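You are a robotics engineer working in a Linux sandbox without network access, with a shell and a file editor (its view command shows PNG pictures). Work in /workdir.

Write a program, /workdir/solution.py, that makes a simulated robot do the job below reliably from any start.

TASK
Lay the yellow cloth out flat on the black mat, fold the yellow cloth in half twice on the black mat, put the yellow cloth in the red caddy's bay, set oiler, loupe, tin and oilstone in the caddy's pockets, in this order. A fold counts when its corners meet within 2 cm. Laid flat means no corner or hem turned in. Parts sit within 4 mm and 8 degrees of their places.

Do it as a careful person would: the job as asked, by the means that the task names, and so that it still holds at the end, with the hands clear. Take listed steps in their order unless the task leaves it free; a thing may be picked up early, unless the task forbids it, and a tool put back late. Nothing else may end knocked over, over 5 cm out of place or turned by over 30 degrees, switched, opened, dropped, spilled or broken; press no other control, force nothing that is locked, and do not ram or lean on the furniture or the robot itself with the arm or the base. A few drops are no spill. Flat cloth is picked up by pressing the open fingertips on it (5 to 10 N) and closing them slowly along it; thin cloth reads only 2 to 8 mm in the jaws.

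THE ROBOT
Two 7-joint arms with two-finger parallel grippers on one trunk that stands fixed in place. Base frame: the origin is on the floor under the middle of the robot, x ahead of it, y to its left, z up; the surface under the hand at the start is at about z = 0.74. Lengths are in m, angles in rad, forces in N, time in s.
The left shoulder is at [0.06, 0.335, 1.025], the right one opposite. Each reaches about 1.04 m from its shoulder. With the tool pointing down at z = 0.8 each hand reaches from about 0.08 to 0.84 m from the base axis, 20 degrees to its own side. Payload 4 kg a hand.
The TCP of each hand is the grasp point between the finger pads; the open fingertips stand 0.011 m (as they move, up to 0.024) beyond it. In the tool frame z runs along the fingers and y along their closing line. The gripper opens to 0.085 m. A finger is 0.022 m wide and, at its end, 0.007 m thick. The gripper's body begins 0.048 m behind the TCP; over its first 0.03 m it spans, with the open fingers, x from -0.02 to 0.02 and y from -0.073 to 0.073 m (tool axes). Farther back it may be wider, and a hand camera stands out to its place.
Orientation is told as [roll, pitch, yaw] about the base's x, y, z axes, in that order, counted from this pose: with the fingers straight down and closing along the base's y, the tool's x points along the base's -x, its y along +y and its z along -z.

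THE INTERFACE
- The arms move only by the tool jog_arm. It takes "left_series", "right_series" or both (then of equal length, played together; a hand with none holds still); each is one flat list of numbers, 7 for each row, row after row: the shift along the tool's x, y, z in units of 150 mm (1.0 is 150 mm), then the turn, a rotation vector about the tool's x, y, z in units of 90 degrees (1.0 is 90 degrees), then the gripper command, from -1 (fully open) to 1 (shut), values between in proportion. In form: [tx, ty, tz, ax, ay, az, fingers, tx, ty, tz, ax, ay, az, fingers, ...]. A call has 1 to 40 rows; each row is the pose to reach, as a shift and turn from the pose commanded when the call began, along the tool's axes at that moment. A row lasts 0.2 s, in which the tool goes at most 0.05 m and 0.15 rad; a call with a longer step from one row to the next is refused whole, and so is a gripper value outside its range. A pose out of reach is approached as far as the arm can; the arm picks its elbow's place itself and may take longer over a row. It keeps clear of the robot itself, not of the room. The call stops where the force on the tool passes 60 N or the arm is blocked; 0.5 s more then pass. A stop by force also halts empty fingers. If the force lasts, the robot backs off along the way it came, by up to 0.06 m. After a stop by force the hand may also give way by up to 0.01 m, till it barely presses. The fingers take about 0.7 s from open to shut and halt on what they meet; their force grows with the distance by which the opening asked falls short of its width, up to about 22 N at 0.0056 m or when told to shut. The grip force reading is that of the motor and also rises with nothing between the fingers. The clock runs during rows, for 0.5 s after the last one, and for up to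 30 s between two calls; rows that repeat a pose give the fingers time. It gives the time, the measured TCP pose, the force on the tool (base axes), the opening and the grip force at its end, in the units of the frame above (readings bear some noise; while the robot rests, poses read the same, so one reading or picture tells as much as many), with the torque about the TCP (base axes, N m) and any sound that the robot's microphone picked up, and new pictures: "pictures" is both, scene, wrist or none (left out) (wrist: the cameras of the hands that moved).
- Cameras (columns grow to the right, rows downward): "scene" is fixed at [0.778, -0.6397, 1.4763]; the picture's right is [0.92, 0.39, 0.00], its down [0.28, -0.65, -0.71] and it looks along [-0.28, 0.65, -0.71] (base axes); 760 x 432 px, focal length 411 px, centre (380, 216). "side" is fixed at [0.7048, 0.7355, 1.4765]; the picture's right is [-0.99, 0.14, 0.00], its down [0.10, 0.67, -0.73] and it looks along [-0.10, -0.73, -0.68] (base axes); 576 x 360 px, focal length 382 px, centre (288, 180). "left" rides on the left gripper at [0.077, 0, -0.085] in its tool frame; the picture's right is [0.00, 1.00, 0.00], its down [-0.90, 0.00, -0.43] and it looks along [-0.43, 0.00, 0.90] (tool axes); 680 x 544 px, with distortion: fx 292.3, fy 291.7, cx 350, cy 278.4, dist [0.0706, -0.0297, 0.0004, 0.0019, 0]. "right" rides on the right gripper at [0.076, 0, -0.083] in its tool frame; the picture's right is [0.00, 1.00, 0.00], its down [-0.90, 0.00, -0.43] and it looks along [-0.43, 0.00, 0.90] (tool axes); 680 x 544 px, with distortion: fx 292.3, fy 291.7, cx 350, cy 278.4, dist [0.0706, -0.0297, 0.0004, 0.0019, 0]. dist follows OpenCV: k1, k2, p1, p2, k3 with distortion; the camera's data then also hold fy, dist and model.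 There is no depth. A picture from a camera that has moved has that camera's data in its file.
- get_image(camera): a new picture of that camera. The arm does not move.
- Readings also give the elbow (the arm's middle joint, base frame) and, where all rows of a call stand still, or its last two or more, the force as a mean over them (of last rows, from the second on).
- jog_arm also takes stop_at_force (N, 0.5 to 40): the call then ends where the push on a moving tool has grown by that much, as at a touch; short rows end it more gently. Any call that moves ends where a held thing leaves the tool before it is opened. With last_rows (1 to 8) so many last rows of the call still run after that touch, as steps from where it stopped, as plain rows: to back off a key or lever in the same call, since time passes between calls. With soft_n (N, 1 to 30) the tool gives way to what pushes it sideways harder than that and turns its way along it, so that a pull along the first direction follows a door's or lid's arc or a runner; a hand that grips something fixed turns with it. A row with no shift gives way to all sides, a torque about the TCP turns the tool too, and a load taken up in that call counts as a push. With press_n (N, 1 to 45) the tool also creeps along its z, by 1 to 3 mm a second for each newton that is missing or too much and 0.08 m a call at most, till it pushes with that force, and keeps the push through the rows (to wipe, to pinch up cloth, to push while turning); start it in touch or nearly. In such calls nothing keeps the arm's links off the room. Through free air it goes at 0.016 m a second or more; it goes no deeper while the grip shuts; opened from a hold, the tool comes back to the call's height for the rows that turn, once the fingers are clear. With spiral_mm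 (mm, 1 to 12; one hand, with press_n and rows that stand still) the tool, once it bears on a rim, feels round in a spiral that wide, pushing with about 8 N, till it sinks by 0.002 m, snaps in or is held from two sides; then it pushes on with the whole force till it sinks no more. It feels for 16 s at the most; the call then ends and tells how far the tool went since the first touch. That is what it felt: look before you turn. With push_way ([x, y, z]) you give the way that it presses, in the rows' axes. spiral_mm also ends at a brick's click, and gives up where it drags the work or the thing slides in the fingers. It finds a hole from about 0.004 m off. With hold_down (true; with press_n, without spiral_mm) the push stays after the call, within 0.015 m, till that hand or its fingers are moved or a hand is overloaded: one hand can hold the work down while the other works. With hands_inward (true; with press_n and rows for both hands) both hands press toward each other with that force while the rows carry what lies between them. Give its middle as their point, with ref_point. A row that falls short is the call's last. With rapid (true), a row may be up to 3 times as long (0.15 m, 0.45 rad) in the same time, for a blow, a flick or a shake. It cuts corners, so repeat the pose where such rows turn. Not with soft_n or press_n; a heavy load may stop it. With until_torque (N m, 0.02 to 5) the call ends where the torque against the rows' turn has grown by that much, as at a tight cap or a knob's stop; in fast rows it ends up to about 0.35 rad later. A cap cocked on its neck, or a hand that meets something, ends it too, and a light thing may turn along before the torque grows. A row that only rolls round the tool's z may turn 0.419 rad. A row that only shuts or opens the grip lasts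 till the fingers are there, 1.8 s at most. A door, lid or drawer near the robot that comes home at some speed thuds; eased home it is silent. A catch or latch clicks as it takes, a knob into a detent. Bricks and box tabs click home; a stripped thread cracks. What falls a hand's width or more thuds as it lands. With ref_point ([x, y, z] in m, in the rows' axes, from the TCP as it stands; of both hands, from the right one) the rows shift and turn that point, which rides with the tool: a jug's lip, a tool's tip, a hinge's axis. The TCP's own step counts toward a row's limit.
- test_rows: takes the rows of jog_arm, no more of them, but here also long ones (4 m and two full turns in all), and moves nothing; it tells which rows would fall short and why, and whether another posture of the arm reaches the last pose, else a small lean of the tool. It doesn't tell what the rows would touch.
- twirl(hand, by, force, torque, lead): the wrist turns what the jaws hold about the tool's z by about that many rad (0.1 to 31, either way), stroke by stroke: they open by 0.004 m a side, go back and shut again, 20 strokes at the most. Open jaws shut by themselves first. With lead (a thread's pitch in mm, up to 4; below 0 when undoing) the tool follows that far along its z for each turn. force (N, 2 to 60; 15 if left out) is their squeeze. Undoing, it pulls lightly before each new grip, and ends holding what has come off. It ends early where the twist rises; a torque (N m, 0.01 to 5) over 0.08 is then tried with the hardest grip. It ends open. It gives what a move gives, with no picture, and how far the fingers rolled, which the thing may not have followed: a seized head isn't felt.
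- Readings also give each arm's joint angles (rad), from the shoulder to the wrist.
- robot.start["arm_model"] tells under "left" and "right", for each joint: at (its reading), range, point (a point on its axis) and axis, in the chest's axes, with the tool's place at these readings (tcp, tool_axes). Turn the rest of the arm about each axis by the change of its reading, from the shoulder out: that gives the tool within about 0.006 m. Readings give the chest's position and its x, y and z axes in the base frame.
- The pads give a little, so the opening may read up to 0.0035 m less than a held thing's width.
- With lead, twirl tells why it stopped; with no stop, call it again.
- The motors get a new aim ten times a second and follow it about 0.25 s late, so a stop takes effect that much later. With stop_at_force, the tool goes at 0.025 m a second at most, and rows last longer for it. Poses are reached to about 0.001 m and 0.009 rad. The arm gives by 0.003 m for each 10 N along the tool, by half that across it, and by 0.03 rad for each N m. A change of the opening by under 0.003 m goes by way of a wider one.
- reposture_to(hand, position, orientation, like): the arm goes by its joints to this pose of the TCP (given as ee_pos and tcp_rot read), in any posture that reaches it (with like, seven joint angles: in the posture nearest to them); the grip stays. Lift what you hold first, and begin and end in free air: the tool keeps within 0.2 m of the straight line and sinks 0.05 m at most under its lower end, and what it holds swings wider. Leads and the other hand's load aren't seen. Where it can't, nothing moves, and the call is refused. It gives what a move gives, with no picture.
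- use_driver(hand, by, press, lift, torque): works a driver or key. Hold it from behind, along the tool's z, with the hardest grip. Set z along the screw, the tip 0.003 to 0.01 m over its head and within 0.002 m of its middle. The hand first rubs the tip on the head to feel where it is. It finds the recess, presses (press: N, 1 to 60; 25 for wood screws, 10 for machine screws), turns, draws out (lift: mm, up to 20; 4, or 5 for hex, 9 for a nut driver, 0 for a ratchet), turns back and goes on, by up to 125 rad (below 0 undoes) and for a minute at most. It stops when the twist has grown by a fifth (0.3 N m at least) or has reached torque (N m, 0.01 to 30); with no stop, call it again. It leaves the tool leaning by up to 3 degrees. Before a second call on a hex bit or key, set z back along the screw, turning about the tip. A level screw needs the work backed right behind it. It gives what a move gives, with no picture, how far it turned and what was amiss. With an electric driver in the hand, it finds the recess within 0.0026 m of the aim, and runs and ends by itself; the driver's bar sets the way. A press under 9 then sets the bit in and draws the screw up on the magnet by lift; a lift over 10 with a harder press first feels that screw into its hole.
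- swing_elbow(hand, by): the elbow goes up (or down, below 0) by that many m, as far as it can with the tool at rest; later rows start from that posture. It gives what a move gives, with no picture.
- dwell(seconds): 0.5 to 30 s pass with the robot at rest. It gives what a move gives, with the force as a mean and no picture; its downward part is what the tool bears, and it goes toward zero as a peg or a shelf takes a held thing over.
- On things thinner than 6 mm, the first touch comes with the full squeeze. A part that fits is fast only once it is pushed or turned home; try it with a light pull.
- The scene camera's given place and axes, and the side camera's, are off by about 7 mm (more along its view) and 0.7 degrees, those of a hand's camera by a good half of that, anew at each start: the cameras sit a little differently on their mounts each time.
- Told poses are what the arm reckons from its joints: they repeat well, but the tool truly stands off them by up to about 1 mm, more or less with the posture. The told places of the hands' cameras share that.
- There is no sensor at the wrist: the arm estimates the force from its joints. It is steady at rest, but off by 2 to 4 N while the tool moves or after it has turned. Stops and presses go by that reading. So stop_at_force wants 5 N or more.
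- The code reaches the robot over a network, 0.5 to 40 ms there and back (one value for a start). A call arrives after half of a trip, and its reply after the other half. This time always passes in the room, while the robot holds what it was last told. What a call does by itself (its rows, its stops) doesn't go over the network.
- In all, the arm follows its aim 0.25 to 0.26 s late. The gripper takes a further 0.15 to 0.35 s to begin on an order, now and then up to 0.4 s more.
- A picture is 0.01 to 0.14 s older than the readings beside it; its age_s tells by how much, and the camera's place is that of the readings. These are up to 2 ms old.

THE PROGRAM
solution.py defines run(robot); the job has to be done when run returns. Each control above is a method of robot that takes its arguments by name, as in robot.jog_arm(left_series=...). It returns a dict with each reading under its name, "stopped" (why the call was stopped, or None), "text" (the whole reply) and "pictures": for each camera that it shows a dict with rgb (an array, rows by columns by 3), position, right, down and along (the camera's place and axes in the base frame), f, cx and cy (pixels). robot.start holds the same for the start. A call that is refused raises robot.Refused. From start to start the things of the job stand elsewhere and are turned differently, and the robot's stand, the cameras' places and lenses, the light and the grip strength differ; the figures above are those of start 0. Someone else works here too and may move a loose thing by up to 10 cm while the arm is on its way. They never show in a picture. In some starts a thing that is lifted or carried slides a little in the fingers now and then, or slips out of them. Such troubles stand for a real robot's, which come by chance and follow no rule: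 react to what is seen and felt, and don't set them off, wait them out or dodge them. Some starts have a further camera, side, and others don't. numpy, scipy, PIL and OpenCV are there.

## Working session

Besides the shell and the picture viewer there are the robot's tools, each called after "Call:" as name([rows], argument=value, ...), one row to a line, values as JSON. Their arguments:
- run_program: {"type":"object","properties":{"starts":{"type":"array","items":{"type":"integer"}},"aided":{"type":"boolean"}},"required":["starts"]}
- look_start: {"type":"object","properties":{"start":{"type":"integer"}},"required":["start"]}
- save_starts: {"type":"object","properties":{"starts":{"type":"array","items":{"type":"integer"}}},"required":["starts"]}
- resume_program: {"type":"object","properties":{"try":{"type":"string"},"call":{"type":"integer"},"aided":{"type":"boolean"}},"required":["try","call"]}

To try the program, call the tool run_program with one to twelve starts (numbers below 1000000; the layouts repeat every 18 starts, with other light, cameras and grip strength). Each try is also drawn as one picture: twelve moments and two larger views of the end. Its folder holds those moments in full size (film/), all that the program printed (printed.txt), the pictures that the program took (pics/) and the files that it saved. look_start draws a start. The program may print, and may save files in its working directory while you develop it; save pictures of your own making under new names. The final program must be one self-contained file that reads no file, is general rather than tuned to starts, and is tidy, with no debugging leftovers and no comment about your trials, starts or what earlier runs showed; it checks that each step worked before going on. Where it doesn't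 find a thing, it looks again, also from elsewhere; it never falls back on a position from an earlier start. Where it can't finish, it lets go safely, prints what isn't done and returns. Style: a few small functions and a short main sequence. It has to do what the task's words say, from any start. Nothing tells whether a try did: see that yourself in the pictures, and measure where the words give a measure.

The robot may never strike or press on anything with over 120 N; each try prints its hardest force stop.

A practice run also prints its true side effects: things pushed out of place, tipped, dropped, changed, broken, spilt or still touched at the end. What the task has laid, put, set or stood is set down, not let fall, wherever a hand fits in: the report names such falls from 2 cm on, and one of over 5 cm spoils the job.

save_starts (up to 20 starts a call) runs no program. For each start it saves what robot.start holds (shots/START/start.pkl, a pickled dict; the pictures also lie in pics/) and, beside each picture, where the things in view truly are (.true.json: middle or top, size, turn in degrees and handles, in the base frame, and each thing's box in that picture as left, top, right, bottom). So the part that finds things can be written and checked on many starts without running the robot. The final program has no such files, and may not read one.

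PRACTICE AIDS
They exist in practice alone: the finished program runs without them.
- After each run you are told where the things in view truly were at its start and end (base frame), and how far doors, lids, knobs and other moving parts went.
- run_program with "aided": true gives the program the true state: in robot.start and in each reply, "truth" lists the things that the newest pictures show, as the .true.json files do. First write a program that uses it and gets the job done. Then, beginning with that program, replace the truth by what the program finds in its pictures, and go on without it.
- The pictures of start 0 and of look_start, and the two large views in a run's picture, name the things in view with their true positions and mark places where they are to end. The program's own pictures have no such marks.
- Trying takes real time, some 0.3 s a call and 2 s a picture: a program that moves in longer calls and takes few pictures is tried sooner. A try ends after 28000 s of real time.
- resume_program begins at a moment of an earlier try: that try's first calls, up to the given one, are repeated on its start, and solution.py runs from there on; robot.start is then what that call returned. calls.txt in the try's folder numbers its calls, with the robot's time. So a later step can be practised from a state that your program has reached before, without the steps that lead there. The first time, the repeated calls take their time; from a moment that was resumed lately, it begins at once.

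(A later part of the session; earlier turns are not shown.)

```bash
cd /workdir && sed -n 1,420p dev/d_cloth.py
```

```text
# ---------------------------------------------------------------- seeing the cloth

def resampled(outline, step=0.002):
    closed = ndimage.gaussian_filter1d(outline, 1.5, axis=0, mode="wrap")
    closed = np.vstack([closed, closed[:1]])
    run = np.concatenate([[0], np.cumsum(np.linalg.norm(np.diff(closed, axis=0), axis=1))])
    ticks = np.arange(0, run[-1], step)
    return np.stack([np.interp(ticks, run, closed[:, k]) for k in (0, 1)], 1)


def spot_cloth(view):
    """The outline of the broadest yellow patch, a point every 2 mm, or None."""
    plan = Plan(view.ground(view.centre, MAT_Z)[0], 0.45, MAT_Z + 0.002, 0.001)
    mask = np.uint8(view.sample(plan.points, view.mask(YELLOW)) > 0.5)
    broad = cv2.distanceTransform(mask, cv2.DIST_L2, 3) * plan.step
    if broad.max() < 0.016:
        return None
    labels = cv2.connectedComponents(mask)[1]
    outline = resampled(plan.outlines(labels == labels.flat[broad.argmax()])[0])
    LAST[:] = [view, outline]  #DBG
    return outline


def openness(outline):
    return area(outline) / HEMS.prod()


def depth_in(outline, point):
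    return cv2.pointPolygonTest(np.float32(outline), tuple(map(float, point)), True)


def on_mat(mat, outline, margin=0.004):
    return np.abs(to_frame(mat, outline)).max() < MAT_SIDE / 2 - margin


def corners_of(outline):
    """The four corners of a roughly oblong outline: near right, far right, far left, near left."""
    frame = box_of(outline)[0]
    local = to_frame([*frame[:2], wrap(frame[2], np.pi / 2)], outline)
    return outline[np.argmax(local @ SQUARE.T, axis=0)]


def sides_of(outline):
    """The distances from corner to corner: right, far, left and near side."""
    corners = corners_of(outline)
    return np.linalg.norm(corners - np.roll(corners, -1, 0), axis=1)


def lies_flat(mat, outline):
    """Whether the whole cloth shows, each hem at its full length."""
    short = min(np.max(np.tile(hems, 2) - sides_of(outline)) for hems in (HEMS, HEMS[::-1]))
    dbg("FLAT?", round(openness(outline), 3), sides_of(outline).round(3), on_mat(mat, outline))  #DBG
    return on_mat(mat, outline) and openness(outline) > 0.97 and short < 0.009


class Tip:
    """A point of the cloth's outline, with the outline's inner angle there and the way inward."""

    def __init__(self, outline, index, arm=8):
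        self.outline, self.index, self.point = outline, index, outline[index]
        start = bearing(outline[(index + arm) % len(outline)] - self.point)
        self.angle = (bearing(outline[index - arm] - self.point) - start) % (2 * np.pi)
        self.inward, self.depth = start + self.angle / 2, 0.008


def tips_of(outline, widest=2.4):
    """The outline's tips; two that lie close together are approached askew, so that a pinch takes only one."""
    tips = [Tip(outline, index) for index in range(len(outline))]
    least = ndimage.minimum_filter1d([tip.angle for tip in tips], 17, mode="wrap")
    tips = [tip for tip, angle in zip(tips, least) if tip.angle == angle < widest]
    for first, second in zip(tips, tips[1:] + tips[:1]):
        close = np.linalg.norm(first.point - second.point) < 0.042
        if close and depth_in(outline, (first.point + second.point) / 2) < -0.003:
            first.inward, second.inward = first.inward - 0.6, second.inward + 0.6
            first.depth = second.depth = 0.004
    return tips


def hem_doubt(first, second):
    """How little the outline from one tip on to the next looks like a whole hem with two clean corners."""
    run = np.roll(first.outline, -first.index, 0)[:(second.index - first.index) % len(first.outline)]
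    chord = second.point - first.point
    bulge = np.abs((run - first.point) @ leftward(unit(chord))).max()
    length = np.linalg.norm(chord) + 0.003
    misfit = max(HEMS[0] - length, 0) / 0.02 + max(length - HEMS[1], 0) / 0.006
    skew = sum(max((tip.angle - 1.75) / 0.25, (1.5 - tip.angle) / 0.6, 0) ** 2 for tip in (first, second))
    return misfit ** 2 + (bulge / 0.018) ** 2 + skew


def pairs_to_try(outline, held):
    """Pairs of tips to lift the cloth by, best first: likely hems, then tips that lie far apart."""
    ranked, opened = [], openness(outline) > 0.6
    for first, second in itertools.permutations(tips_of(outline), 2):
        length = np.linalg.norm(first.point - second.point)
        again = sum(any(np.linalg.norm(tip.point - xy) < 0.06 for xy in held) for tip in (first, second))
        doubt = hem_doubt(first, second) + (2 * again if opened else 20 * (again == 2) + 5 * (len(held) == 1))
        if doubt < (40 if opened else 9):
            ranked.append((doubt - 40, True, (first, second)))
        if first.angle < second.angle and length > 0.19:
            ranked.append((20 - 30 * length + 20 * (again == 2) + max(first.angle, 1.7) + max(second.angle, 1.7), False, (first, second)))
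    return sorted(ranked, key=lambda entry: entry[0])


# ---------------------------------------------------------------- handling the cloth

# The cloth is lifted to `hang` plus `over`, turned by `turn`, and drawn down over `run` along `way` to `end`.
Lay = namedtuple("Lay", "end way run hang turn over", defaults=[0.0])


def finger_reach(gap):
    """How far the fingertips stand beyond the TCP."""
    return 0.025 - 2.4 * max(gap - 0.012, 0) ** 2


def tips_at(p):
    return p[:3] + finger_reach(p[6]) * tool_axes(p)[:, 2]


def regapped(p, gap):
    """The pose with another gap and the fingertips as far out as before."""
    place = tips_at(p) - finger_reach(gap) * tool_axes(p)[:, 2]
    return pose(place, place[2], p[3], gap, p[4:6])


def tips_pose(xy, z, heading, gap, lean):
    """The pose with the fingertips at xy and their lowest edge at z."""
    p = pose(xy, z, heading, gap, lean)
    axes = tool_axes(p)
    p[:3] -= finger_reach(gap) * axes[:, 2]
    p[2] += np.abs(axes[2, :2]) @ [0.011, 0.007 + gap / 2]
    return p


def on_tips(hand, xy, z, heading, gap, way=None, lean=(0.0, 0.0)):
    """The same, with as much added lean, outward or along `way`, as reach requires."""
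    way = direction(outward(hand, xy)) if way is None else way
    for more in np.arange(0, 1.5, 0.02):
        p = tips_pose(xy, z, heading, gap, lean + more * way)
        if reachable(hand, p):
            break
    return p


def level_pinch(hand, xy, heading, gap, turn=0.0, lean=0.0):
    """A pose with both fingertips level on the cloth, the wrist free to turn on by `turn`."""
    out = outward(hand, xy)
    twist = wrap(heading - out, np.pi)
    way = direction(out + twist)
    p = on_tips(hand, xy, MAT_Z, out + wrap(twist + turn / 2, np.pi) - turn / 2, gap, way, lean * way)
    return on_tips(hand, xy + way * min(0.04 * np.linalg.norm(p[4:6]), 0.008), MAT_Z, p[3], gap, way, lean * way)


def tip_pinch(hand, tip, deeper=0.0, turn=0.0, gap=PINCH_GAP):
    """A pose with a finger on either side of a tip, turned off that as little as reach allows."""
    out, spot = outward(hand, tip.point), tip.point + (tip.depth + deeper) * direction(tip.inward)
    for heading in out + wrap(tip.inward - out, np.pi) * np.linspace(1, 0, 11):
        p = level_pinch(hand, spot, heading, gap + 2 * deeper, turn)
        if np.linalg.norm(p[4:6]) < 0.55:
            break
    return p


def feasible(stations, obstacles):
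    """Whether the hands can take each of these sets of poses, clear of each other and of the things about."""
    for poses in stations:
        for hand, p in poses.items():
            too_flat = p[2] < MAT_Z + 0.05 and np.linalg.norm(p[4:6]) > MAX_LEAN
            if too_flat or not reachable(hand, p) or stretch(hand, p) < ARM_FOLDED or clearance(body(hand, p), obstacles) < 0.002:
                return False
        if len(poses) == 2 and arms_apart(poses) < 0.008:
            return False
    return True


def carry(rig, stations, **options):
    return rig.move({hand: [poses[hand] for poses in stations] for hand in stations[0]}, **options)


def raised(poses, dz, gap=None):
    return {hand: changed(p, dz=dz, gap=gap) if dz < 0.04 else leaned(hand, changed(p, dz=dz, gap=gap))
            for hand, p in poses.items()}


def middle_of(poses):
    return np.mean([tips_at(p)[:2] for p in poses.values()], axis=0)


def moved(poses, place, turn, height):
    """The poses shifted and turned as one, so that the middle of their fingertips is at this place."""
    return {hand: on_tips(hand, from_frame([*place, turn], tips_at(p)[:2] - middle_of(poses)),
                          MAT_Z + height, p[3] + turn, p[6]) for hand, p in poses.items()}


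def lay_stations(poses, lay):
    """The way up until the cloth hangs free, and the slanting way down that draws it out."""
    start, top = lay.end - lay.run * lay.way, lay.hang + lay.over
    up = [moved(poses, middle_of(poses), 0, part * top) for part in (0.5, 1)]
    up += [moved(poses, start + part * (middle_of(poses) - start), (1 - part) * lay.turn, top) for part in (0.5, 0)]
    down = [moved(poses, start + part * lay.run * lay.way, lay.turn, height * lay.hang + 0.003)
            for part, height in ((0, 1), (0.33, 0.76), (0.9, 0.1), (1, 0))]
    return up, down


def holding(rig, hands):
    return [hand for hand in hands if 0.0005 < rig.gap(hand) < 0.016]


def touch_down(rig, poses):
    """Bring the open fingertips down to the cloth; false if they meet something under it."""
    rig.travel({**{other(hand): aside(other(hand), p) for hand, p in poses.items()}, **raised(poses, 0.12)})
    carry(rig, [raised(poses, 0.055)], speed=0.12)
    return carry(rig, [raised(poses, dz) for dz in (0.03, 0.006)], stop_at_force=10)


def downward(rig, hands):
    """Straight down, in the tools' axes."""
    return unit(-sum(tool_axes(rig.pose(hand))[2] for hand in hands)).tolist()


def shut_along(rig, poses):
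    """Press the fingertips down and shut them slowly; false if cloth that springs off a finger cuts that short."""
    rows, count = {}, int(max(map(rig.gap, poses)) / 0.0035) + 2
    for hand, p in poses.items():
        p = changed(p, rig.pose(hand)[2] - regapped(p, rig.gap(hand))[2])
        rows[hand] = [regapped(p, gap) for gap in np.pad(np.linspace(rig.gap(hand), 0, count), 2, "edge")]
    return rig.play(rows, press_n=9, push_way=downward(rig, poses))


def rise(rig, hands, *heights, gap=None, **options):
    return carry(rig, [raised(rig.poses(hands), dz, gap) for dz in heights], **options)


def pinch(rig, poses):
    """Press the open fingertips on the cloth, shut them along it and lift a little; true if all hands hold it."""
    if touch_down(rig, poses) and any(shut_along(rig, poses) for _ in range(12)) and holding(rig, poses) == list(poses):
        rise(rig, poses, 0.022, gap=0, speed=0.04)
        if holding(rig, poses) == list(poses):
            return True
    dbg("PINCH FAILED")  #DBG
    let_go(rig, poses)
    return False


def let_go(rig, hands, gap=PINCH_GAP):
    """Open and rise; gives the places of the fingertips."""
    poses = rig.poses(hands)
    gap = max([gap] + [rig.gap(hand) + 0.008 for hand in hands if rig.grip[hand] == 0 and rig.gap(hand) > EMPTY])
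    carry(rig, [raised(poses, 0, gap)])
    top = raised(poses, 0.12)
    if len(top) == 2 and arms_apart(top) < 0.005:
        top = arranged({hand: (tips_at(p), tips_at(p)[2], p[3], poses[hand][4:6]) for hand, p in top.items()}, np.zeros((0, 4)))
    carry(rig, [raised(poses, 0.015, gap), raised(poses, 0.035, gap), raised(top, 0, gap)])
    return [tips_at(p)[:2] for p in poses.values()]


def lay_out(rig, mat, hands, stations, speed):
    """Lay the held cloth down and let go; a hand that is left holding it alone trails it over the mat."""
    up, down = stations
    if not (carry(rig, up, speed=speed, hold=2) and carry(rig, down, speed=speed)):
        dbg("SLIP", rig.state["stopped"])  #DBG
        if len(hands) == 2 and len(holding(rig, hands)) == 1:
            return trail(rig, mat, *holding(rig, hands))
    return let_go(rig, hands)


def side_of(mat):
    """1 if the mat lies to the left, else -1."""
    return 1 if nearest_hand(mat) == "left" else -1


def trail(rig, mat, hand):
    """Let the cloth hang from one hand and lay it down along the mat's diagonal."""
    way = direction(mat[2] + side_of(mat) * np.pi / 4)
    way, run = (way, 0.44) if hand == nearest_hand(mat) else (-way, 0.25)
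    end, p = mat[:2] + 0.17 * way, rig.pose(hand)
    rig.go(other(hand), max((aside(other(hand), xy) for xy in (p, end, end - run * way)), key=lambda q: abs(q[1])))
    return lay_out(rig, mat, [hand], lay_stations({hand: p}, Lay(end, way, run, 0.39, outward(hand, end) - p[3], 0.12)), 0.21)


# ---------------------------------------------------------------- spreading

def plan_drape(bench, tips, is_hem, deeper, flip):
    """Pinch poses at two tips and the lay that is to follow, or None if the hands cannot do it."""
    mat, plans = bench.mat, []
    for left, right in (tips, tips[::-1]):
        line = left.point - right.point
        if is_hem:
            body_beyond = ((left.outline.mean(0) - right.point) @ leftward(line) < 0) != flip
            way, run = direction(mat[2]) * (-1 if body_beyond else 1), 0.35
            end = from_frame(mat, [-0.17 if body_beyond else 0.135, -0.025 * side_of(mat)])
        else:
            way, run = direction(mat[2] - side_of(mat) * np.pi / 4), 0.29
            end = mat[:2] + 0.03 * way
        across = bearing(leftward(way)) % np.pi
        poses = {hand: tip_pinch(hand, tip, deeper, wrap(across - bearing(line))) for hand, tip in zip(HANDS, (left, right))}
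        lay = Lay(end, way, run, 0.315, wrap(across - bearing(tips_at(poses["left"]) - tips_at(poses["right"]))))
        if abs(lay.turn) < 2.2 and feasible(sum(lay_stations(poses, lay), [poses, raised(poses, 0.12)]), bench.obstacles()):
            plans.append((max(np.linalg.norm(p[4:6]) for p in poses.values()) + 0.1 * abs(lay.turn), poses, lay))
    return min(plans, key=lambda plan: plan[0])[1:] if plans else None


def drape(bench, outline, held, deeper, flip):
    """Let the cloth hang between both hands and lay it out; gives where they let go, None without a fit pair of tips."""
    rig = bench.rig
    for cost, is_hem, tips in pairs_to_try(outline, held)[:10]:
        plan = plan_drape(bench, tips, is_hem, deeper, flip and openness(outline) > 0.72)
        dbg("PAIR", round(cost, 2), is_hem, [(np.round(t.point, 3).tolist(), round(t.angle, 2)) for t in tips], plan is not None)  #DBG
        if plan:
            poses, lay = plan
            dbg_cloth(f"{'hem' if is_hem else 'far'} {cost + 40 * is_hem:.1f}", bench, poses)  #DBG
            return lay_out(rig, bench.mat, HANDS, lay_stations(rig.poses(), lay), 0.18) if pinch(rig, poses) else []
    return None


def shake_out(bench, outline, held, misses):
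    """Pinch an outlying tip and trail the cloth over the mat by it; gives where the hand let go."""
    away, plans = np.mean(held or outline, axis=0), []
    for hand in (nearest_hand(bench.mat), other(nearest_hand(bench.mat))):
        for tip in sorted(tips_of(outline, np.pi), key=lambda tip: 0.04 * tip.angle - np.linalg.norm(tip.point - away)):
            poses = {hand: tip_pinch(hand, tip, 0.004 * (misses % 3))}
            if feasible([poses], bench.obstacles() + [0, 0, 0, 0.008]):
                plans.append(poses)
    if not plans:
        raise Failure("no hand can get at the cloth")
    poses = plans[misses % len(plans)]
    dbg_cloth("one", bench, poses)  #DBG
    return trail(bench.rig, bench.mat, *poses) if pinch(bench.rig, poses) else []


def smooth(bench, outline, way):
    """Draw the cloth over the mat by its near (-1) or far (1) corners, which pulls the wrinkles out."""
    rig, mat, corners = bench.rig, bench.mat, corners_of(outline)
    leading = corners[[3, 0] if way < 0 else [2, 1]]
    spots = [corner + 0.036 * unit(corners.mean(0) - corner) for corner in leading]
    poses = {hand: on_tips(hand, spot, MAT_Z, outward(hand, spot), 0.02) for hand, spot in zip(HANDS, spots)}
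    turn = wrap(mat[2] + np.pi / 2 - bearing(leading[0] - leading[1]))
    dbg_cloth(f"drag {way}", bench, poses)  #DBG
    for reach in ((-0.158, -0.145, -0.13) if way < 0 else (0.15, 0.13, 0.11)):
        ends = moved(poses, from_frame(mat, [reach, -0.025 * side_of(mat)]), turn, 0.0)
        if feasible([poses, ends], bench.obstacles()):
            if touch_down(rig, poses):
                carry(rig, [raised(poses, -0.0005)], speed=0.02, hold=1)
                halfway = moved(poses, (middle_of(poses) + middle_of(ends)) / 2, turn / 2, 0.0)
                carry(rig, [raised(halfway, -0.0005), raised(ends, -0.0005)], speed=0.05)
            rise(rig, HANDS, 0.02, 0.12)
            return


def full_corners(outline):
    """Where the corners would be if none were turned in, and how far each is."""
    frame, sides = box_of(outline)
    corners = corners_of(from_frame(frame, SQUARE * sides / 2))
    return corners, np.array([-depth_in(outline, corner) for corner in corners])


def iron(bench, outline, way):
    """Stroke the near (-1) or far (1) corners outward and press them flat; each hand in turn holds the hem down."""
    corners, lacks = full_corners(outline)
    starts, ends = {}, {}
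    for hand, index in zip(HANDS, (3, 0) if way < 0 else (2, 1)):
        edges = np.array([unit(corners[k] - corners[index]) for k in (3 - index, index ^ 1)])
        inside = 1.4 * lacks[index]
        spots = corners[index] + np.array([[inside + 0.04, max(inside - 0.008, 0.014)], [0.009, 0.013]]) @ edges
        starts[hand], ends[hand] = (on_tips(hand, spot, MAT_Z, outward(hand, spot), 0.0) for spot in spots)
    dbg_cloth(f"iron {way}", bench, starts)  #DBG
    if feasible([starts, ends], bench.obstacles()):
        if touch_down(bench.rig, starts):
            stations = [raised(starts, -0.001)]
            for hand in HANDS:
                stroke = changed(starts[hand], 0.003), changed(ends[hand], 0.003), changed(ends[hand], -0.001)
                stations += [{**stations[-1], hand: p} for p in stroke]
            carry(bench.rig, stations[1:], speed=0.03, hold=1)
        let_go(bench.rig, HANDS, 0.0)


def spread(bench):
    """Work the cloth until it lies flat on the near part of the mat; gives its outline."""
    mat, held, touches, misses, rounds = bench.mat, [], 0, 0, 0
    for attempt in range(60):
        outline = bench.see_cloth()
        frame = box_of(outline)[0]
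        nearer_half, square_on = to_frame(mat, frame[:2])[0] < -0.015, abs(wrap(frame[2] - mat[2], np.pi / 2)) < 0.3
        if lies_flat(mat, outline) and square_on and (nearer_half or touches > 2):
            return outline
        touches += 1
        if openness(outline) > 0.72 and square_on and touches <= (2 if nearer_half else 3):
            smooth(bench, outline, 1 if nearer_half else -1)
            held = []
        elif openness(outline) > 0.95 and square_on and touches <= 5:
            iron(bench, outline, SQUARE[full_corners(outline)[1].argmax(), 0])
        else:
            rounds += touches > 2
            stalled = attempt % 6 == 5 and openness(outline) < 0.6 or misses > 2
            ends = drape(bench, outline, held, 0.004 * misses, rounds % 2) if on_mat(mat, frame[:2]) and not stalled else None
            if ends is None:
                ends = shake_out(bench, outline, held, misses)
            if ends and not on_mat(mat, frame[:2]):
                bench.survey()
            if ends:
                held, bench.cloth = ends, mat[:2]
            touches, misses = 0, 0 if ends else misses + 1
    raise Failure("the cloth could not be laid flat")


# ---------------------------------------------------------------- folding

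def arranged(wishes, obstacles):
    """Poses for both hands' (xy, z, heading, lean), leaned off that as little as reach and room allow."""
    def poses(more, gap):
        return {hand: tips_pose(xy, z, heading, gap, lean + extra)
                for (hand, (xy, z, heading, lean)), extra in zip(wishes.items(), more.reshape(2, 2))}

    def slack(more):
        opened = poses(more, PINCH_GAP)
        reach = [ARM_REACH - 0.002 - stretch(hand, p) for hand, p in opened.items()]
        room = [clearance(body(hand, p), obstacles) - 0.005 for hand, p in opened.items()]
        return 10 * np.array([arms_apart(opened) - 0.01, *reach, *room])
```

```bash
cd /workdir && sed -n 420,605p dev/d_cloth.py
```

```text
    best = minimize(lambda more: more @ more, np.zeros(4), constraints={"type": "ineq", "fun": slack},
                    method="SLSQP", options={"maxiter": 25, "ftol": 1e-4})
    return poses(best.x, 0.0)


def end_pinches(corners):
    """Pinch poses at the near corners of the strip: the left hand at its crease, the right one at its hems."""
    along = bearing(corners[1:3].mean(0) - corners[[0, 3]].mean(0))
    grips = ("left", corners[3], along - np.pi / 4, 0.003), ("right", corners[0], along + np.pi / 4, 0.009)
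    return {hand: level_pinch(hand, corner + depth * direction(inward), inward, 0.06, lean=0.7)
            for hand, corner, inward, depth in grips}


def strip_place(bench):
    """The frame where the once-folded cloth is to lie, so that both hands have room at its near end."""
    middle = np.clip(0.02 - bench.mat[1], -0.03, 0.11)
    spots = sorted(itertools.product((-0.025, -0.005, 0.015), np.arange(-0.03, 0.12, 0.02)), key=lambda s: s[0] + abs(s[1] - middle))
    places = [np.array([*from_frame(bench.mat, spot), bench.mat[2]]) for spot in spots]
    corners = SQUARE * [0.158, 0.07]
    return next((place for place in places if feasible([end_pinches(from_frame(place, corners))], bench.obstacles())), places[-1])


def halving_stations(bench, poses):
    """The way up until the halves hang together, a quarter turn, and the way down that lays them out to the left."""
    def station(xy, share, height, lean):
        frame = [*xy, share * turn]
        return arranged({hand: (from_frame(frame, tips_at(p)[:2] - middle), MAT_Z + height, p[3] + frame[2], lean * way)
                         for hand, p in poses.items()}, bench.obstacles())

    place, middle = strip_place(bench), middle_of(poses)
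    way = leftward(direction(place[2]))
    turn = wrap(place[2] - bearing(side_of(bench.mat) * (tips_at(poses["left"]) - tips_at(poses["right"]))))
    start = place[:2] - 0.158 * way
    up = [station(middle, 0, height, 0) for height in (0.08, 0.15)]
    up += [station(middle + share * (start - middle), share, 0.15, 0.3 * share) for share in (0.25, 0.5, 0.75, 1)]
    down = [station(start + run * way, 1, *rest) for run, *rest in ((0, 0.135, 0.3), (0.11, 0.097, 0.4), (0.2, 0.008, 0.4))]
    return up, down


def fold_once(bench, outline):
    """Pinch the middles of the side hems, so that the halves hang together, and lay them down as a strip."""
    iron(bench, outline, -1)
    outline = bench.see_cloth()
    corners = full_corners(outline)[0]
    middles = corners[2:].mean(0), corners[:2].mean(0)
    line = unit(middles[0] - middles[1])
    poses = {}
    for hand, middle, side in zip(HANDS, middles, (1, -1)):
        spot = middle - side * (0.012 - depth_in(outline, middle)) * line
        poses[hand] = level_pinch(hand, spot, bearing(line), 0.04, -side_of(bench.mat) * np.pi / 2)
    dbg_cloth("fold1", bench, poses)  #DBG
    if feasible([poses], bench.obstacles()) and pinch(bench.rig, poses):
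        up, down = halving_stations(bench, bench.rig.poses())
        if carry(bench.rig, up, speed=0.1, hold=2) and carry(bench.rig, down, speed=0.1):
            way = unit(middle_of(down[-1]) - middle_of(down[0]))
            dbg_note(bench.rig, "laid")  #DBG
            carry(bench.rig, [{hand: changed(p, 0, run * way, 0.014) for hand, p in down[-1].items()}
                              for run in (0.001, 0.002, 0.003, 0.004, 0.045)], speed=0.04)
        let_go(bench.rig, HANDS, 0.014)


def rolled_over(poses, way, share, places, height, gap=0.0):
    """The hands that hold the strip's end, at these places and turned over along `way` by this share."""
    axis, result = at_height(leftward(way), 0.0), {}
    for hand, xy in places.items():
        axes = tool_axes(poses[hand])
        side = np.sign(axis @ axes[:, 2])
        splay = Rotation.from_rotvec(0.5 * share * side * unit(np.cross(axes[:, 2], axis)))
        roll = Rotation.from_euler("z", 0.8 * share ** 2 * side)
        turned = Rotation.from_rotvec(1.05 * share * axis) * splay * Rotation.from_matrix(axes) * roll
        heading, lean = attitude(turned.as_matrix(), poses[hand][3])
        result[hand] = on_tips(hand, xy, MAT_Z + height, heading, gap, way, lean)
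    return result


def far_corners(rig, way):
    """The corners at the strip's lying end, each seen from the hand on its side; None if they do not show."""
    outlines = [spot_cloth(rig.picture(hand)) for hand in HANDS]
    if any(outline is None for outline in outlines):
        return None
    return np.array([outline[np.argmax(outline @ (way + side * leftward(way)))] for outline, side in zip(outlines, (0.7, -0.7))])


def slacken(rig, poses, way, ends):
    """Bring the hands closer until the hem between them no longer pulls; gives their places."""
    def pull():
        return np.subtract(rig.state["right_ft_force"], rig.state["left_ft_force"])[:2] @ leftward(way) / 2

    for _ in range(5):
        before, ends = pull(), ends + np.outer([-0.002, 0.002], leftward(way))
        carry(rig, [rolled_over(poses, way, 1, dict(zip(HANDS, ends)), 0.04)])
        dbg("PULL", before, pull())  #DBG
        if before - pull() < 1:
            break
    return ends


def lay_over(rig, poses, way, far):
    """Carry the lifted end of the strip over to these far corners and let go, first of the crease, then of the hems."""
    across, starts = leftward(way), np.array([tips_at(rig.pose(hand))[:2] for hand in HANDS])
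    half = (tips_at(poses["left"]) - tips_at(poses["right"]))[:2] / 2 + 0.3 * ((far[0] - far[1]) @ way) * way
    ends = far.mean(0) - 0.035 * way + 0.002 * across + np.outer([1, -1], half)
    arc = (0.5, 0.75, 0.11), (0.9, 1, 0.06), (1, 1, 0.04)
    if carry(rig, [rolled_over(poses, way, share, dict(zip(HANDS, starts + part * (ends - starts))), height)
                   for part, share, height in arc], speed=0.07):
        places = {"left": slacken(rig, poses, way, ends)[0], "right": far[1] - 0.029 * way + 0.029 * across}
        for hand, xy in places.items():
            dbg_note(rig, "before " + hand)  #DBG
            carry(rig, [rolled_over(poses, way, 1, {hand: xy}, 0.04, gap) for gap in (0, 0, 0, 0.008, 0.018, 0.035)], speed=0.04)
        dbg_note(rig, "opened")  #DBG
        carry(rig, [{hand: changed(rig.pose(hand), 0.02, side * across) for hand, side in zip(HANDS, (0.03, -0.03))}], speed=0.05)


def fold_again(bench, outline):
    """Lift the strip's near end, which draws the strip within reach, and lay that end on the other."""
    rig, corners = bench.rig, corners_of(outline)
    poses, way = end_pinches(corners), unit(corners[1:3].mean(0) - corners[[0, 3]].mean(0))
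    dbg_cloth("fold2", bench, poses)  #DBG
    if not (feasible([poses], bench.obstacles()) and pinch(rig, poses)):
        return
    poses = rig.poses()
    dbg_note(rig, "pinched")  #DBG
    starts = np.array([tips_at(p)[:2] for p in poses.values()]) + np.outer([0.003, -0.003], leftward(way))
    drawn = starts - (to_frame(bench.mat, starts.mean(0))[0] + 0.21) * way
    lift = [rolled_over(poses, way, share, dict(zip(HANDS, places)), height)
            for share, places, height in ((0.15, starts, 0.06), (0.4, drawn, 0.15))]
    far = far_corners(rig, way) if carry(rig, lift, speed=0.07) else None
    dbg_held("far", far)  #DBG
    if far is not None:
        lay_over(rig, poses, way, far)
    let_go(rig, HANDS)


def is_strip(mat, outline):
    """Whether the cloth lies folded once, corner on corner."""
    sides = sides_of(outline)
    dbg("STRIP?", round(openness(outline), 3), sides.round(3), box_of(outline)[1].round(3))  #DBG
    return on_mat(mat, outline) and sides[::2].min() > HEMS[0] - 0.02 and np.all(np.abs(sides[1::2] - 0.13) < 0.025)


def is_packet(outline):
    """Whether the cloth lies folded twice, corner on corner."""
    sides = box_of(outline)[1]
    dbg("PACKET?", round(openness(outline), 3), sides_of(outline).round(3), sides.round(3))  #DBG
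    return 0.2 < openness(outline) < 0.3 and sides.max() < 0.175


def in_bay(caddy, outline):
    return np.all(np.abs(to_frame(caddy, outline) - BAY) < BAY_SIDES / 2)


def stow(bench, outline):
    """Take the folded cloth by its four corners together and draw it over the rim into the bay."""
    rig, corners, hand = bench.rig, corners_of(outline), nearest_hand(bench.caddy)
    tip = Tip(outline, np.linalg.norm(outline - corners[1], axis=1).argmin(), 40)
    poses = {hand: tip_pinch(hand, tip, 0.016, gap=0.05)}
    dbg_cloth("stow", bench, poses)  #DBG
    if not (feasible([poses], bench.obstacles()) and pinch(rig, poses)):
        return
    route = [(-0.03, 0.19, 0.06, 0), (-0.06, 0.11, 0.07, 0), (-0.04, 0, 0.06, 0), (0.03, -0.065, 0.035, 0)]
    route += [(0.06, -0.075, 0.008, gap) for gap in (0, 0.012, 0.022, 0.036)]
    p, begun = poses[hand], to_frame(bench.caddy, tip.point)[1]
    rig.go(hand, *[on_tips(hand, from_frame(bench.caddy, BAY + [x, y]), MAT_Z + height, p[3], gap)
                   for x, y, height, gap in route if y < max(begun, -0.06)], speed=0.08)
    bench.cloth = let_go(rig, poses)[0] + 0.09 * direction(tip.inward)


def put_cloth_away(bench):
    """Spread, fold and stow the cloth, beginning anew whenever a step does not come out right."""
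    steps = (("lay the cloth flat", None, lambda outline: lies_flat(bench.mat, outline)),
             ("fold the cloth", fold_once, lambda outline: is_strip(bench.mat, outline)),
             ("fold the cloth again", fold_again, lambda outline: is_packet(outline) and on_mat(bench.mat, outline, 0)),
             ("put the cloth in the bay", stow, lambda outline: is_packet(outline) and in_bay(bench.caddy, outline)))
    for _ in range(1):
        outline = spread(bench)
        for _, step, worked in steps[1:]:
            step(bench, outline)
            outline = bench.see_cloth()
            if not worked(outline):
                break
        else:
            dbg_cloth("end", bench)  #DBG
            return
    dbg_cloth("bad", bench)  #DBG
    raise Failure("the cloth could not be folded and stowed")
```

```bash
cd /workdir && cat dev/e_parts.py
```

```text
# ---------------------------------------------------------------- seeing the caddy and the parts

def rim_of(sides):
    """Points round a circle or an oblong, and the outward direction at each."""
    if len(sides) == 1:
        normals = direction(np.arange(48) * np.pi / 24).T
        return normals * sides[0] / 2, normals
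    normals = direction(np.arange(48) // 12 * np.pi / 2).T
    along = np.tile(np.linspace(-0.8, 0.8, 12), 4)[:, None]
    return (normals + along * leftward(normals.T).T) * sides / 2, normals


def fit_rim(view, image, frame, rim, z, spans):
    """Move a rim onto the edges where the image rises outward; gives its frame, its oversize and the share that fits."""
    def misfit(x):
        errors = np.sum((to_frame(x[:3], edge) - points) * normals, axis=1) - x[3]
        return 1000 * np.append(errors * (rise > 0), 0.002 * (x[2] - frame[2]))

    points, normals = rim
    x = np.append(frame, 0.0)
    for span in spans:
        across = np.arange(-span, span, 0.00025)
        probes = from_frame(x[:3], points[:, None] + across[:, None] * normals[:, None])
        index, rise = steepest(view.sample(at_height(probes, z), image), 3)
        edge = from_frame(x[:3], points + (0.00025 * index[:, None] - span) * normals)
        fit = least_squares(misfit, x, loss="cauchy", f_scale=span * 120, x_scale=0.01)
        x = fit.x
    return x[:3], x[3], np.mean((np.abs(fit.fun[:-1]) < 1) & (rise > 0))


def spot_red(view):
    """The outline of the largest red patch, or None."""
    plan = Plan((0.6, 0.0), 1.0, STRIP_Z, 0.003)
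    patches = plan.outlines(cv2.morphologyEx(view.sample(plan.points, view.mask(RED)), cv2.MORPH_CLOSE, np.ones((3, 3))) > 0.5)
    return patches[0] if patches and area(patches[0]) > 0.008 else None


def spot_caddy(view):
    """The caddy's frame, with its pockets toward -x, or None."""
    outline = spot_red(view)
    if outline is None or np.abs(np.sort(box_of(outline)[1]) - np.sort(CADDY_SIDES)).max() > 0.025:
        return None
    rims = [(rim_of(part.hole)[0] + part.pocket, rim_of(part.hole)[1]) for part in PARTS]
    fits = [fit_rim(view, view.rgb[..., 0], box_of(outline)[0] + [0, 0, turn], np.hstack(rims), STRIP_Z, (0.008, 0.004, 0.003))
            for turn in np.arange(4) * np.pi / 2]
    frame = max(fits, key=lambda fit: fit[2])[0]
    dbg("CADDY", frame.round(4), [round(fit[2], 2) for fit in fits])  #DBG
    return np.array([*frame[:2], wrap(frame[2])])


def pocket_of(caddy, part):
    return np.array([*from_frame(caddy, part.pocket), caddy[2]])


def stencils(sides, angle, step):
    """Weights that average over a patch of these sides, and over the band round it."""
    local = to_frame([0, 0, angle], Plan((0, 0), 25.001 * step, 0.0, step).points[..., :2])
    beyond = np.linalg.norm(local, axis=2) - sides[0] / 2 if len(sides) == 1 else (np.abs(local) - np.divide(sides, 2)).max(2)
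    return [np.float32(zone / zone.sum()) for zone in (beyond < 0, (beyond > 0.002) & (beyond < 0.012))]


def spot_part(view, part, near, half=0.4):
    """The rough frame of a standing part in a picture, or None."""
    plan = Plan(near, half, TABLE_Z + part.level - 0.003, 0.002)
    colours = np.dstack([view.sample(plan.points, view.mask(colour)) for colour in part.colours])
    angles, scores = np.arange(0, np.pi, np.pi if len(part.sides) == 1 else np.pi / 18), []
    for angle in angles:
        patch, band = stencils(part.sides, angle, plan.step)
        rarest = np.atleast_3d(cv2.filter2D(colours, -1, patch)).min(2)
        scores.append(np.minimum(cv2.filter2D(colours.max(2), -1, patch), 6 * rarest) - cv2.filter2D(colours[..., 0], -1, band))
    scores = np.array(scores)
    best = np.unravel_index(np.argmax(scores - 0.4 * np.linalg.norm(plan.points[..., :2] - near[:2], axis=2)), scores.shape)
    SCORE[:] = [scores[best], scores]  #DBG
    return np.array([*plan.points[best[1:]][:2], angles[best[0]]]) if scores[best] > 0.55 else None


def measure_part(view, part, near, foot=TABLE_Z):
    """The exact frame of a part that stands at the height `foot` about under the camera, or None."""
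    frame = spot_part(view, part, near, 0.06)
    if frame is None:
        return None
    image = np.log(view.rgb.max(2) + 20) if BLACK in part.colours else -np.float32(view.mask(part.colours[0]))
    frame, oversize, share = fit_rim(view, image, frame, rim_of(part.sides), foot + part.level, (0.006, 0.004, 0.003))
    dbg_part("PART", part, frame, oversize, share, view)  #DBG
    return frame if share > 0.6 and abs(oversize) < 0.0015 else None


def measure_pocket(view, part, caddy):
    """The exact frame of the part's empty pocket, or None if it is not there."""
    frame, oversize, share = fit_rim(view, view.rgb[..., 0], pocket_of(caddy, part), rim_of(part.hole), STRIP_Z, (0.007, 0.004, 0.003))
    dbg("POCKET", part.name, np.round((frame - pocket_of(caddy, part)) * 1000, 1), round(oversize * 1000, 1), round(share, 2))  #DBG
    return frame if share > 0.65 and abs(oversize) < 0.0025 else None


class Bench:
    """Where the mat, the caddy and the parts were last seen."""

    def __init__(self, rig):
        self.rig, self.parts = rig, {}
        self.mat = calibrate(rig, find_mat(rig))
        red = spot_red(rig.picture("scene"))
        self.caddy = self.mat if red is None else red.mean(0)
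        self.find_caddy()
        self.survey()
        self.cloth = self.front()

    def see_cloth(self):
        """The cloth's outline, seen from about straight above."""
        for _ in range(3):
            aim, outline = self.cloth, search(self.rig, "cloth", spot_cloth, self.cloth, 0.46)
            self.cloth = box_of(outline)[0][:2]
            if np.linalg.norm(self.cloth - aim) < 0.08:
                break
        return outline

    def find_caddy(self):
        self.caddy = search(self.rig, "caddy", spot_caddy, self.caddy[:2] - [0.04, 0], 0.42)

    def front(self):
        """The middle of the table between the robot and the caddy."""
        return self.caddy[:2] - [0.26, 0]

    def survey(self):
        view = look(self.rig, nearest_hand(self.front()), self.front(), 0.45)
        for part in PARTS:
            frame = spot_part(view, part, self.parts.get(part, self.front()))
            if frame is not None:
                self.parts[part] = frame
                dbg_part("SEEN", part, frame, 0, SCORE[0], view)  #DBG

    def obstacles(self, but=None):
        """Balls that cover the parts and the caddy's rim."""
        balls = [[*xy, 0.758, 0.012] for xy in from_frame(self.caddy, rim_of(BAY_SIDES + 0.004)[0][::2] + BAY)]
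        for part, frame in self.parts.items():
            if part is not but:
                balls += part_balls(part, frame, TABLE_Z)
        return np.array(balls)


def part_balls(part, frame, foot):
    radius, half = part.sides[0] / 2, (part.sides[-1] - part.sides[0]) / 2
    heights = np.arange(part.level - radius * 0.7, 0, -0.025)
    balls = [[*from_frame(frame, [0, y]), foot + z, 1.2 * radius] for y in {-half, 0, half} for z in heights]
    return balls + [[*frame[:2], foot + z, 0.01] for z in np.arange(part.height - 0.008, part.level, -0.015)]


# ---------------------------------------------------------------- placing the parts

def grip_pose(part, xy, foot, heading, gap=0.0):
    """The hand round a part whose foot is at this place; the camera's side is the high one."""
    p = pose(xy, foot + part.level, heading, gap, part.lean * direction(heading))
    p[:3] -= (finger_reach(part.sides[0]) - part.bite) * tool_axes(p)[:, 2]
    return p


def camera_over(p, xy):
    """The pose shifted so that its camera stands straight over this place."""
    return changed(p, shift=xy[:2] - p[:2] - (tool_axes(p) @ [0.076, 0, -0.083])[:2])


def best_grip(bench, hand, part, frame, headings):
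    """Of these headings, the one that is in reach and leaves the most room round the hand."""
    def merit(heading):
        p = grip_pose(part, frame, TABLE_Z, heading, part.sides[0] + 0.012)
        in_reach = all(reachable(hand, q) and stretch(hand, q) > ARM_FOLDED for q in (changed(p, 0.06), camera_over(p, frame)))
        room = min(clearance(body(hand, p), bench.obstacles(part)), 0.015)
        return in_reach + room - 0.003 * abs(heading - outward(hand, frame))

    return max((outward(hand, frame) + wrap(heading - outward(hand, frame)) for heading in headings), key=merit)


def holds_part(rig, hand, part):
    return rig.grip[hand] == 0 and -0.011 < rig.gap(hand) - part.sides[0] < 0.004


def pick(bench, hand, part):
    """Find the part, look at it from straight above and grip it; true if the hand has it."""
    rig, near = bench.rig, bench.parts.get(part, bench.front())
    frame = bench.parts[part] = search(rig, part.name, lambda view: spot_part(view, part, near), near, 0.36)
    headings = np.arange(-1.5, 1.6, 0.15) + outward(hand, frame) if len(part.sides) == 1 else frame[2] + np.pi * np.array([-0.5, 0.5])
    heading, gap = best_grip(bench, hand, part, frame, headings), part.sides[0] + 0.014
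    over = TABLE_Z + max(part.height - part.level + 0.03, 0.07)
    rig.travel({hand: leaned(hand, camera_over(grip_pose(part, frame, TABLE_Z + 0.13, heading, gap), frame)),
                other(hand): aside(other(hand), frame)})
    rig.go(hand, camera_over(grip_pose(part, frame, over, heading, gap), frame), speed=0.15, hold=1)
    exact = measure_part(rig.picture(hand), part, frame)
    if exact is None or np.linalg.norm(exact[:2] - frame[:2]) > 0.015:
        return False
    heading += wrap(exact[2] - frame[2], np.pi)
    rig.go(hand, *[grip_pose(part, exact, foot, heading, gap) for foot in (over, TABLE_Z + 0.04)], speed=0.12)
    if rig.go(hand, grip_pose(part, exact, TABLE_Z, heading, gap), stop_at_force=7):
        rig.go(hand, grip_pose(part, exact, TABLE_Z, heading))
    if not holds_part(rig, hand, part):
        release(rig, hand, gap)
    return holds_part(rig, hand, part)


def release(rig, hand, gap):
    p = changed(rig.pose(hand), gap=gap)
    rig.go(hand, p)
    back = -0.03 * tool_axes(p)[:, 2]
    rig.go(hand, changed(p, back[2], back[:2]), leaned(hand, changed(p, 0.13, back[:2])), speed=0.12)


def carry_part(bench, hand, part, goal):
    """Lift the part just enough to pass the other things and take it to the goal; true if it is still held."""
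    rig, start = bench.rig, bench.rig.pose(hand)
    for z in goal[2] + np.array([0, 0.025, 0.1]):
        path = [leaned(hand, changed(p, z - p[2])) for p in (start, goal)]
        swept = [body(hand, p) for p in np.linspace(*path, 15)]
        swept += [part_balls(part, [*tips_at(p)[:2], p[3] + np.pi / 2], tips_at(p)[2] + part.bite - part.level) for p in np.linspace(*path, 15)]
        if clearance(np.vstack(swept), bench.obstacles(part)) > 0.003:
            break
    rig.go(hand, *path, goal, speed=0.12, hold=1)
    return holds_part(rig, hand, part)


def over_pocket(bench, hand, part):
    """Carry the part to the caddy and measure its pocket; gives the pose that seats it, or None."""
    rig, pocket = bench.rig, pocket_of(bench.caddy, part)
    headings = [part.heading] if part.lean else [side * part.heading + turn for side in (-1, 1) for turn in (0, np.pi)]
    heading = best_grip(bench, hand, part, pocket, pocket[2] + np.array(headings))
    if not carry_part(bench, hand, part, camera_over(grip_pose(part, pocket, STRIP_Z + 0.022, heading), pocket)):
        return None
    exact = measure_pocket(rig.picture(hand), part, bench.caddy)
    if exact is None:
        return None
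    bench.caddy[:2] += (exact - pocket)[:2]
    return grip_pose(part, exact, FLOOR_Z, heading)


def seat(rig, hand, part, seated):
    """Lower the part into its pocket, feeling round for it if it meets the rim; true if it went in."""
    rig.go(hand, changed(seated, rig.pose(hand)[2] - seated[2]), speed=0.1)
    rig.go(hand, changed(seated, 0.02), changed(seated, -0.001), speed=0.015, stop_at_force=6)
    if holds_part(rig, hand, part) and rig.pose(hand)[2] > seated[2] + 0.005:
        rig.play({hand: [rig.pose(hand)] * 5}, press_n=8, spiral_mm=5, push_way=downward(rig, [hand]))
    return rig.pose(hand)[2] < seated[2] + 0.011


def put_back(bench, hand, part, picked):
    """Stand the part where it was taken from."""
    if carry_part(bench, hand, part, changed(picked, 0.045)):
        bench.rig.go(hand, changed(picked, -0.002), stop_at_force=6)


def sits(bench, hand, part):
    """Whether the part is seen upright at the bottom of its pocket."""
    pocket = pocket_of(bench.caddy, part)
    p = camera_over(pose(pocket, 0.9, outward(hand, pocket), FULL_GAP), pocket)
    bench.rig.travel({hand: leaned(hand, p), other(hand): aside(other(hand), pocket)})
    frame = measure_part(bench.rig.picture(hand), part, pocket, FLOOR_Z)
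    askew = frame is None or (len(part.sides) == 2 and abs(wrap(frame[2] - pocket[2], np.pi)) > 0.1)
    return not askew and np.linalg.norm(frame[:2] - pocket[:2]) < 0.004


def set_part(bench, part):
    """Set a part in its pocket."""
    rig, hand = bench.rig, nearest_hand(bench.caddy)
    for _ in range(6):
        if not pick(bench, hand, part):
            continue
        picked = rig.pose(hand)
        seated = over_pocket(bench, hand, part)
        if (seated is None or not seat(rig, hand, part, seated)) and holds_part(rig, hand, part):
            put_back(bench, hand, part, picked)
        release(rig, hand, part.sides[0] + 0.005)
        if sits(bench, hand, part):
            bench.parts[part] = pocket_of(bench.caddy, part)
            return
        bench.find_caddy()
    raise Failure(f"the {part.name} does not sit in its pocket")
SCORE = []  #DBG
```

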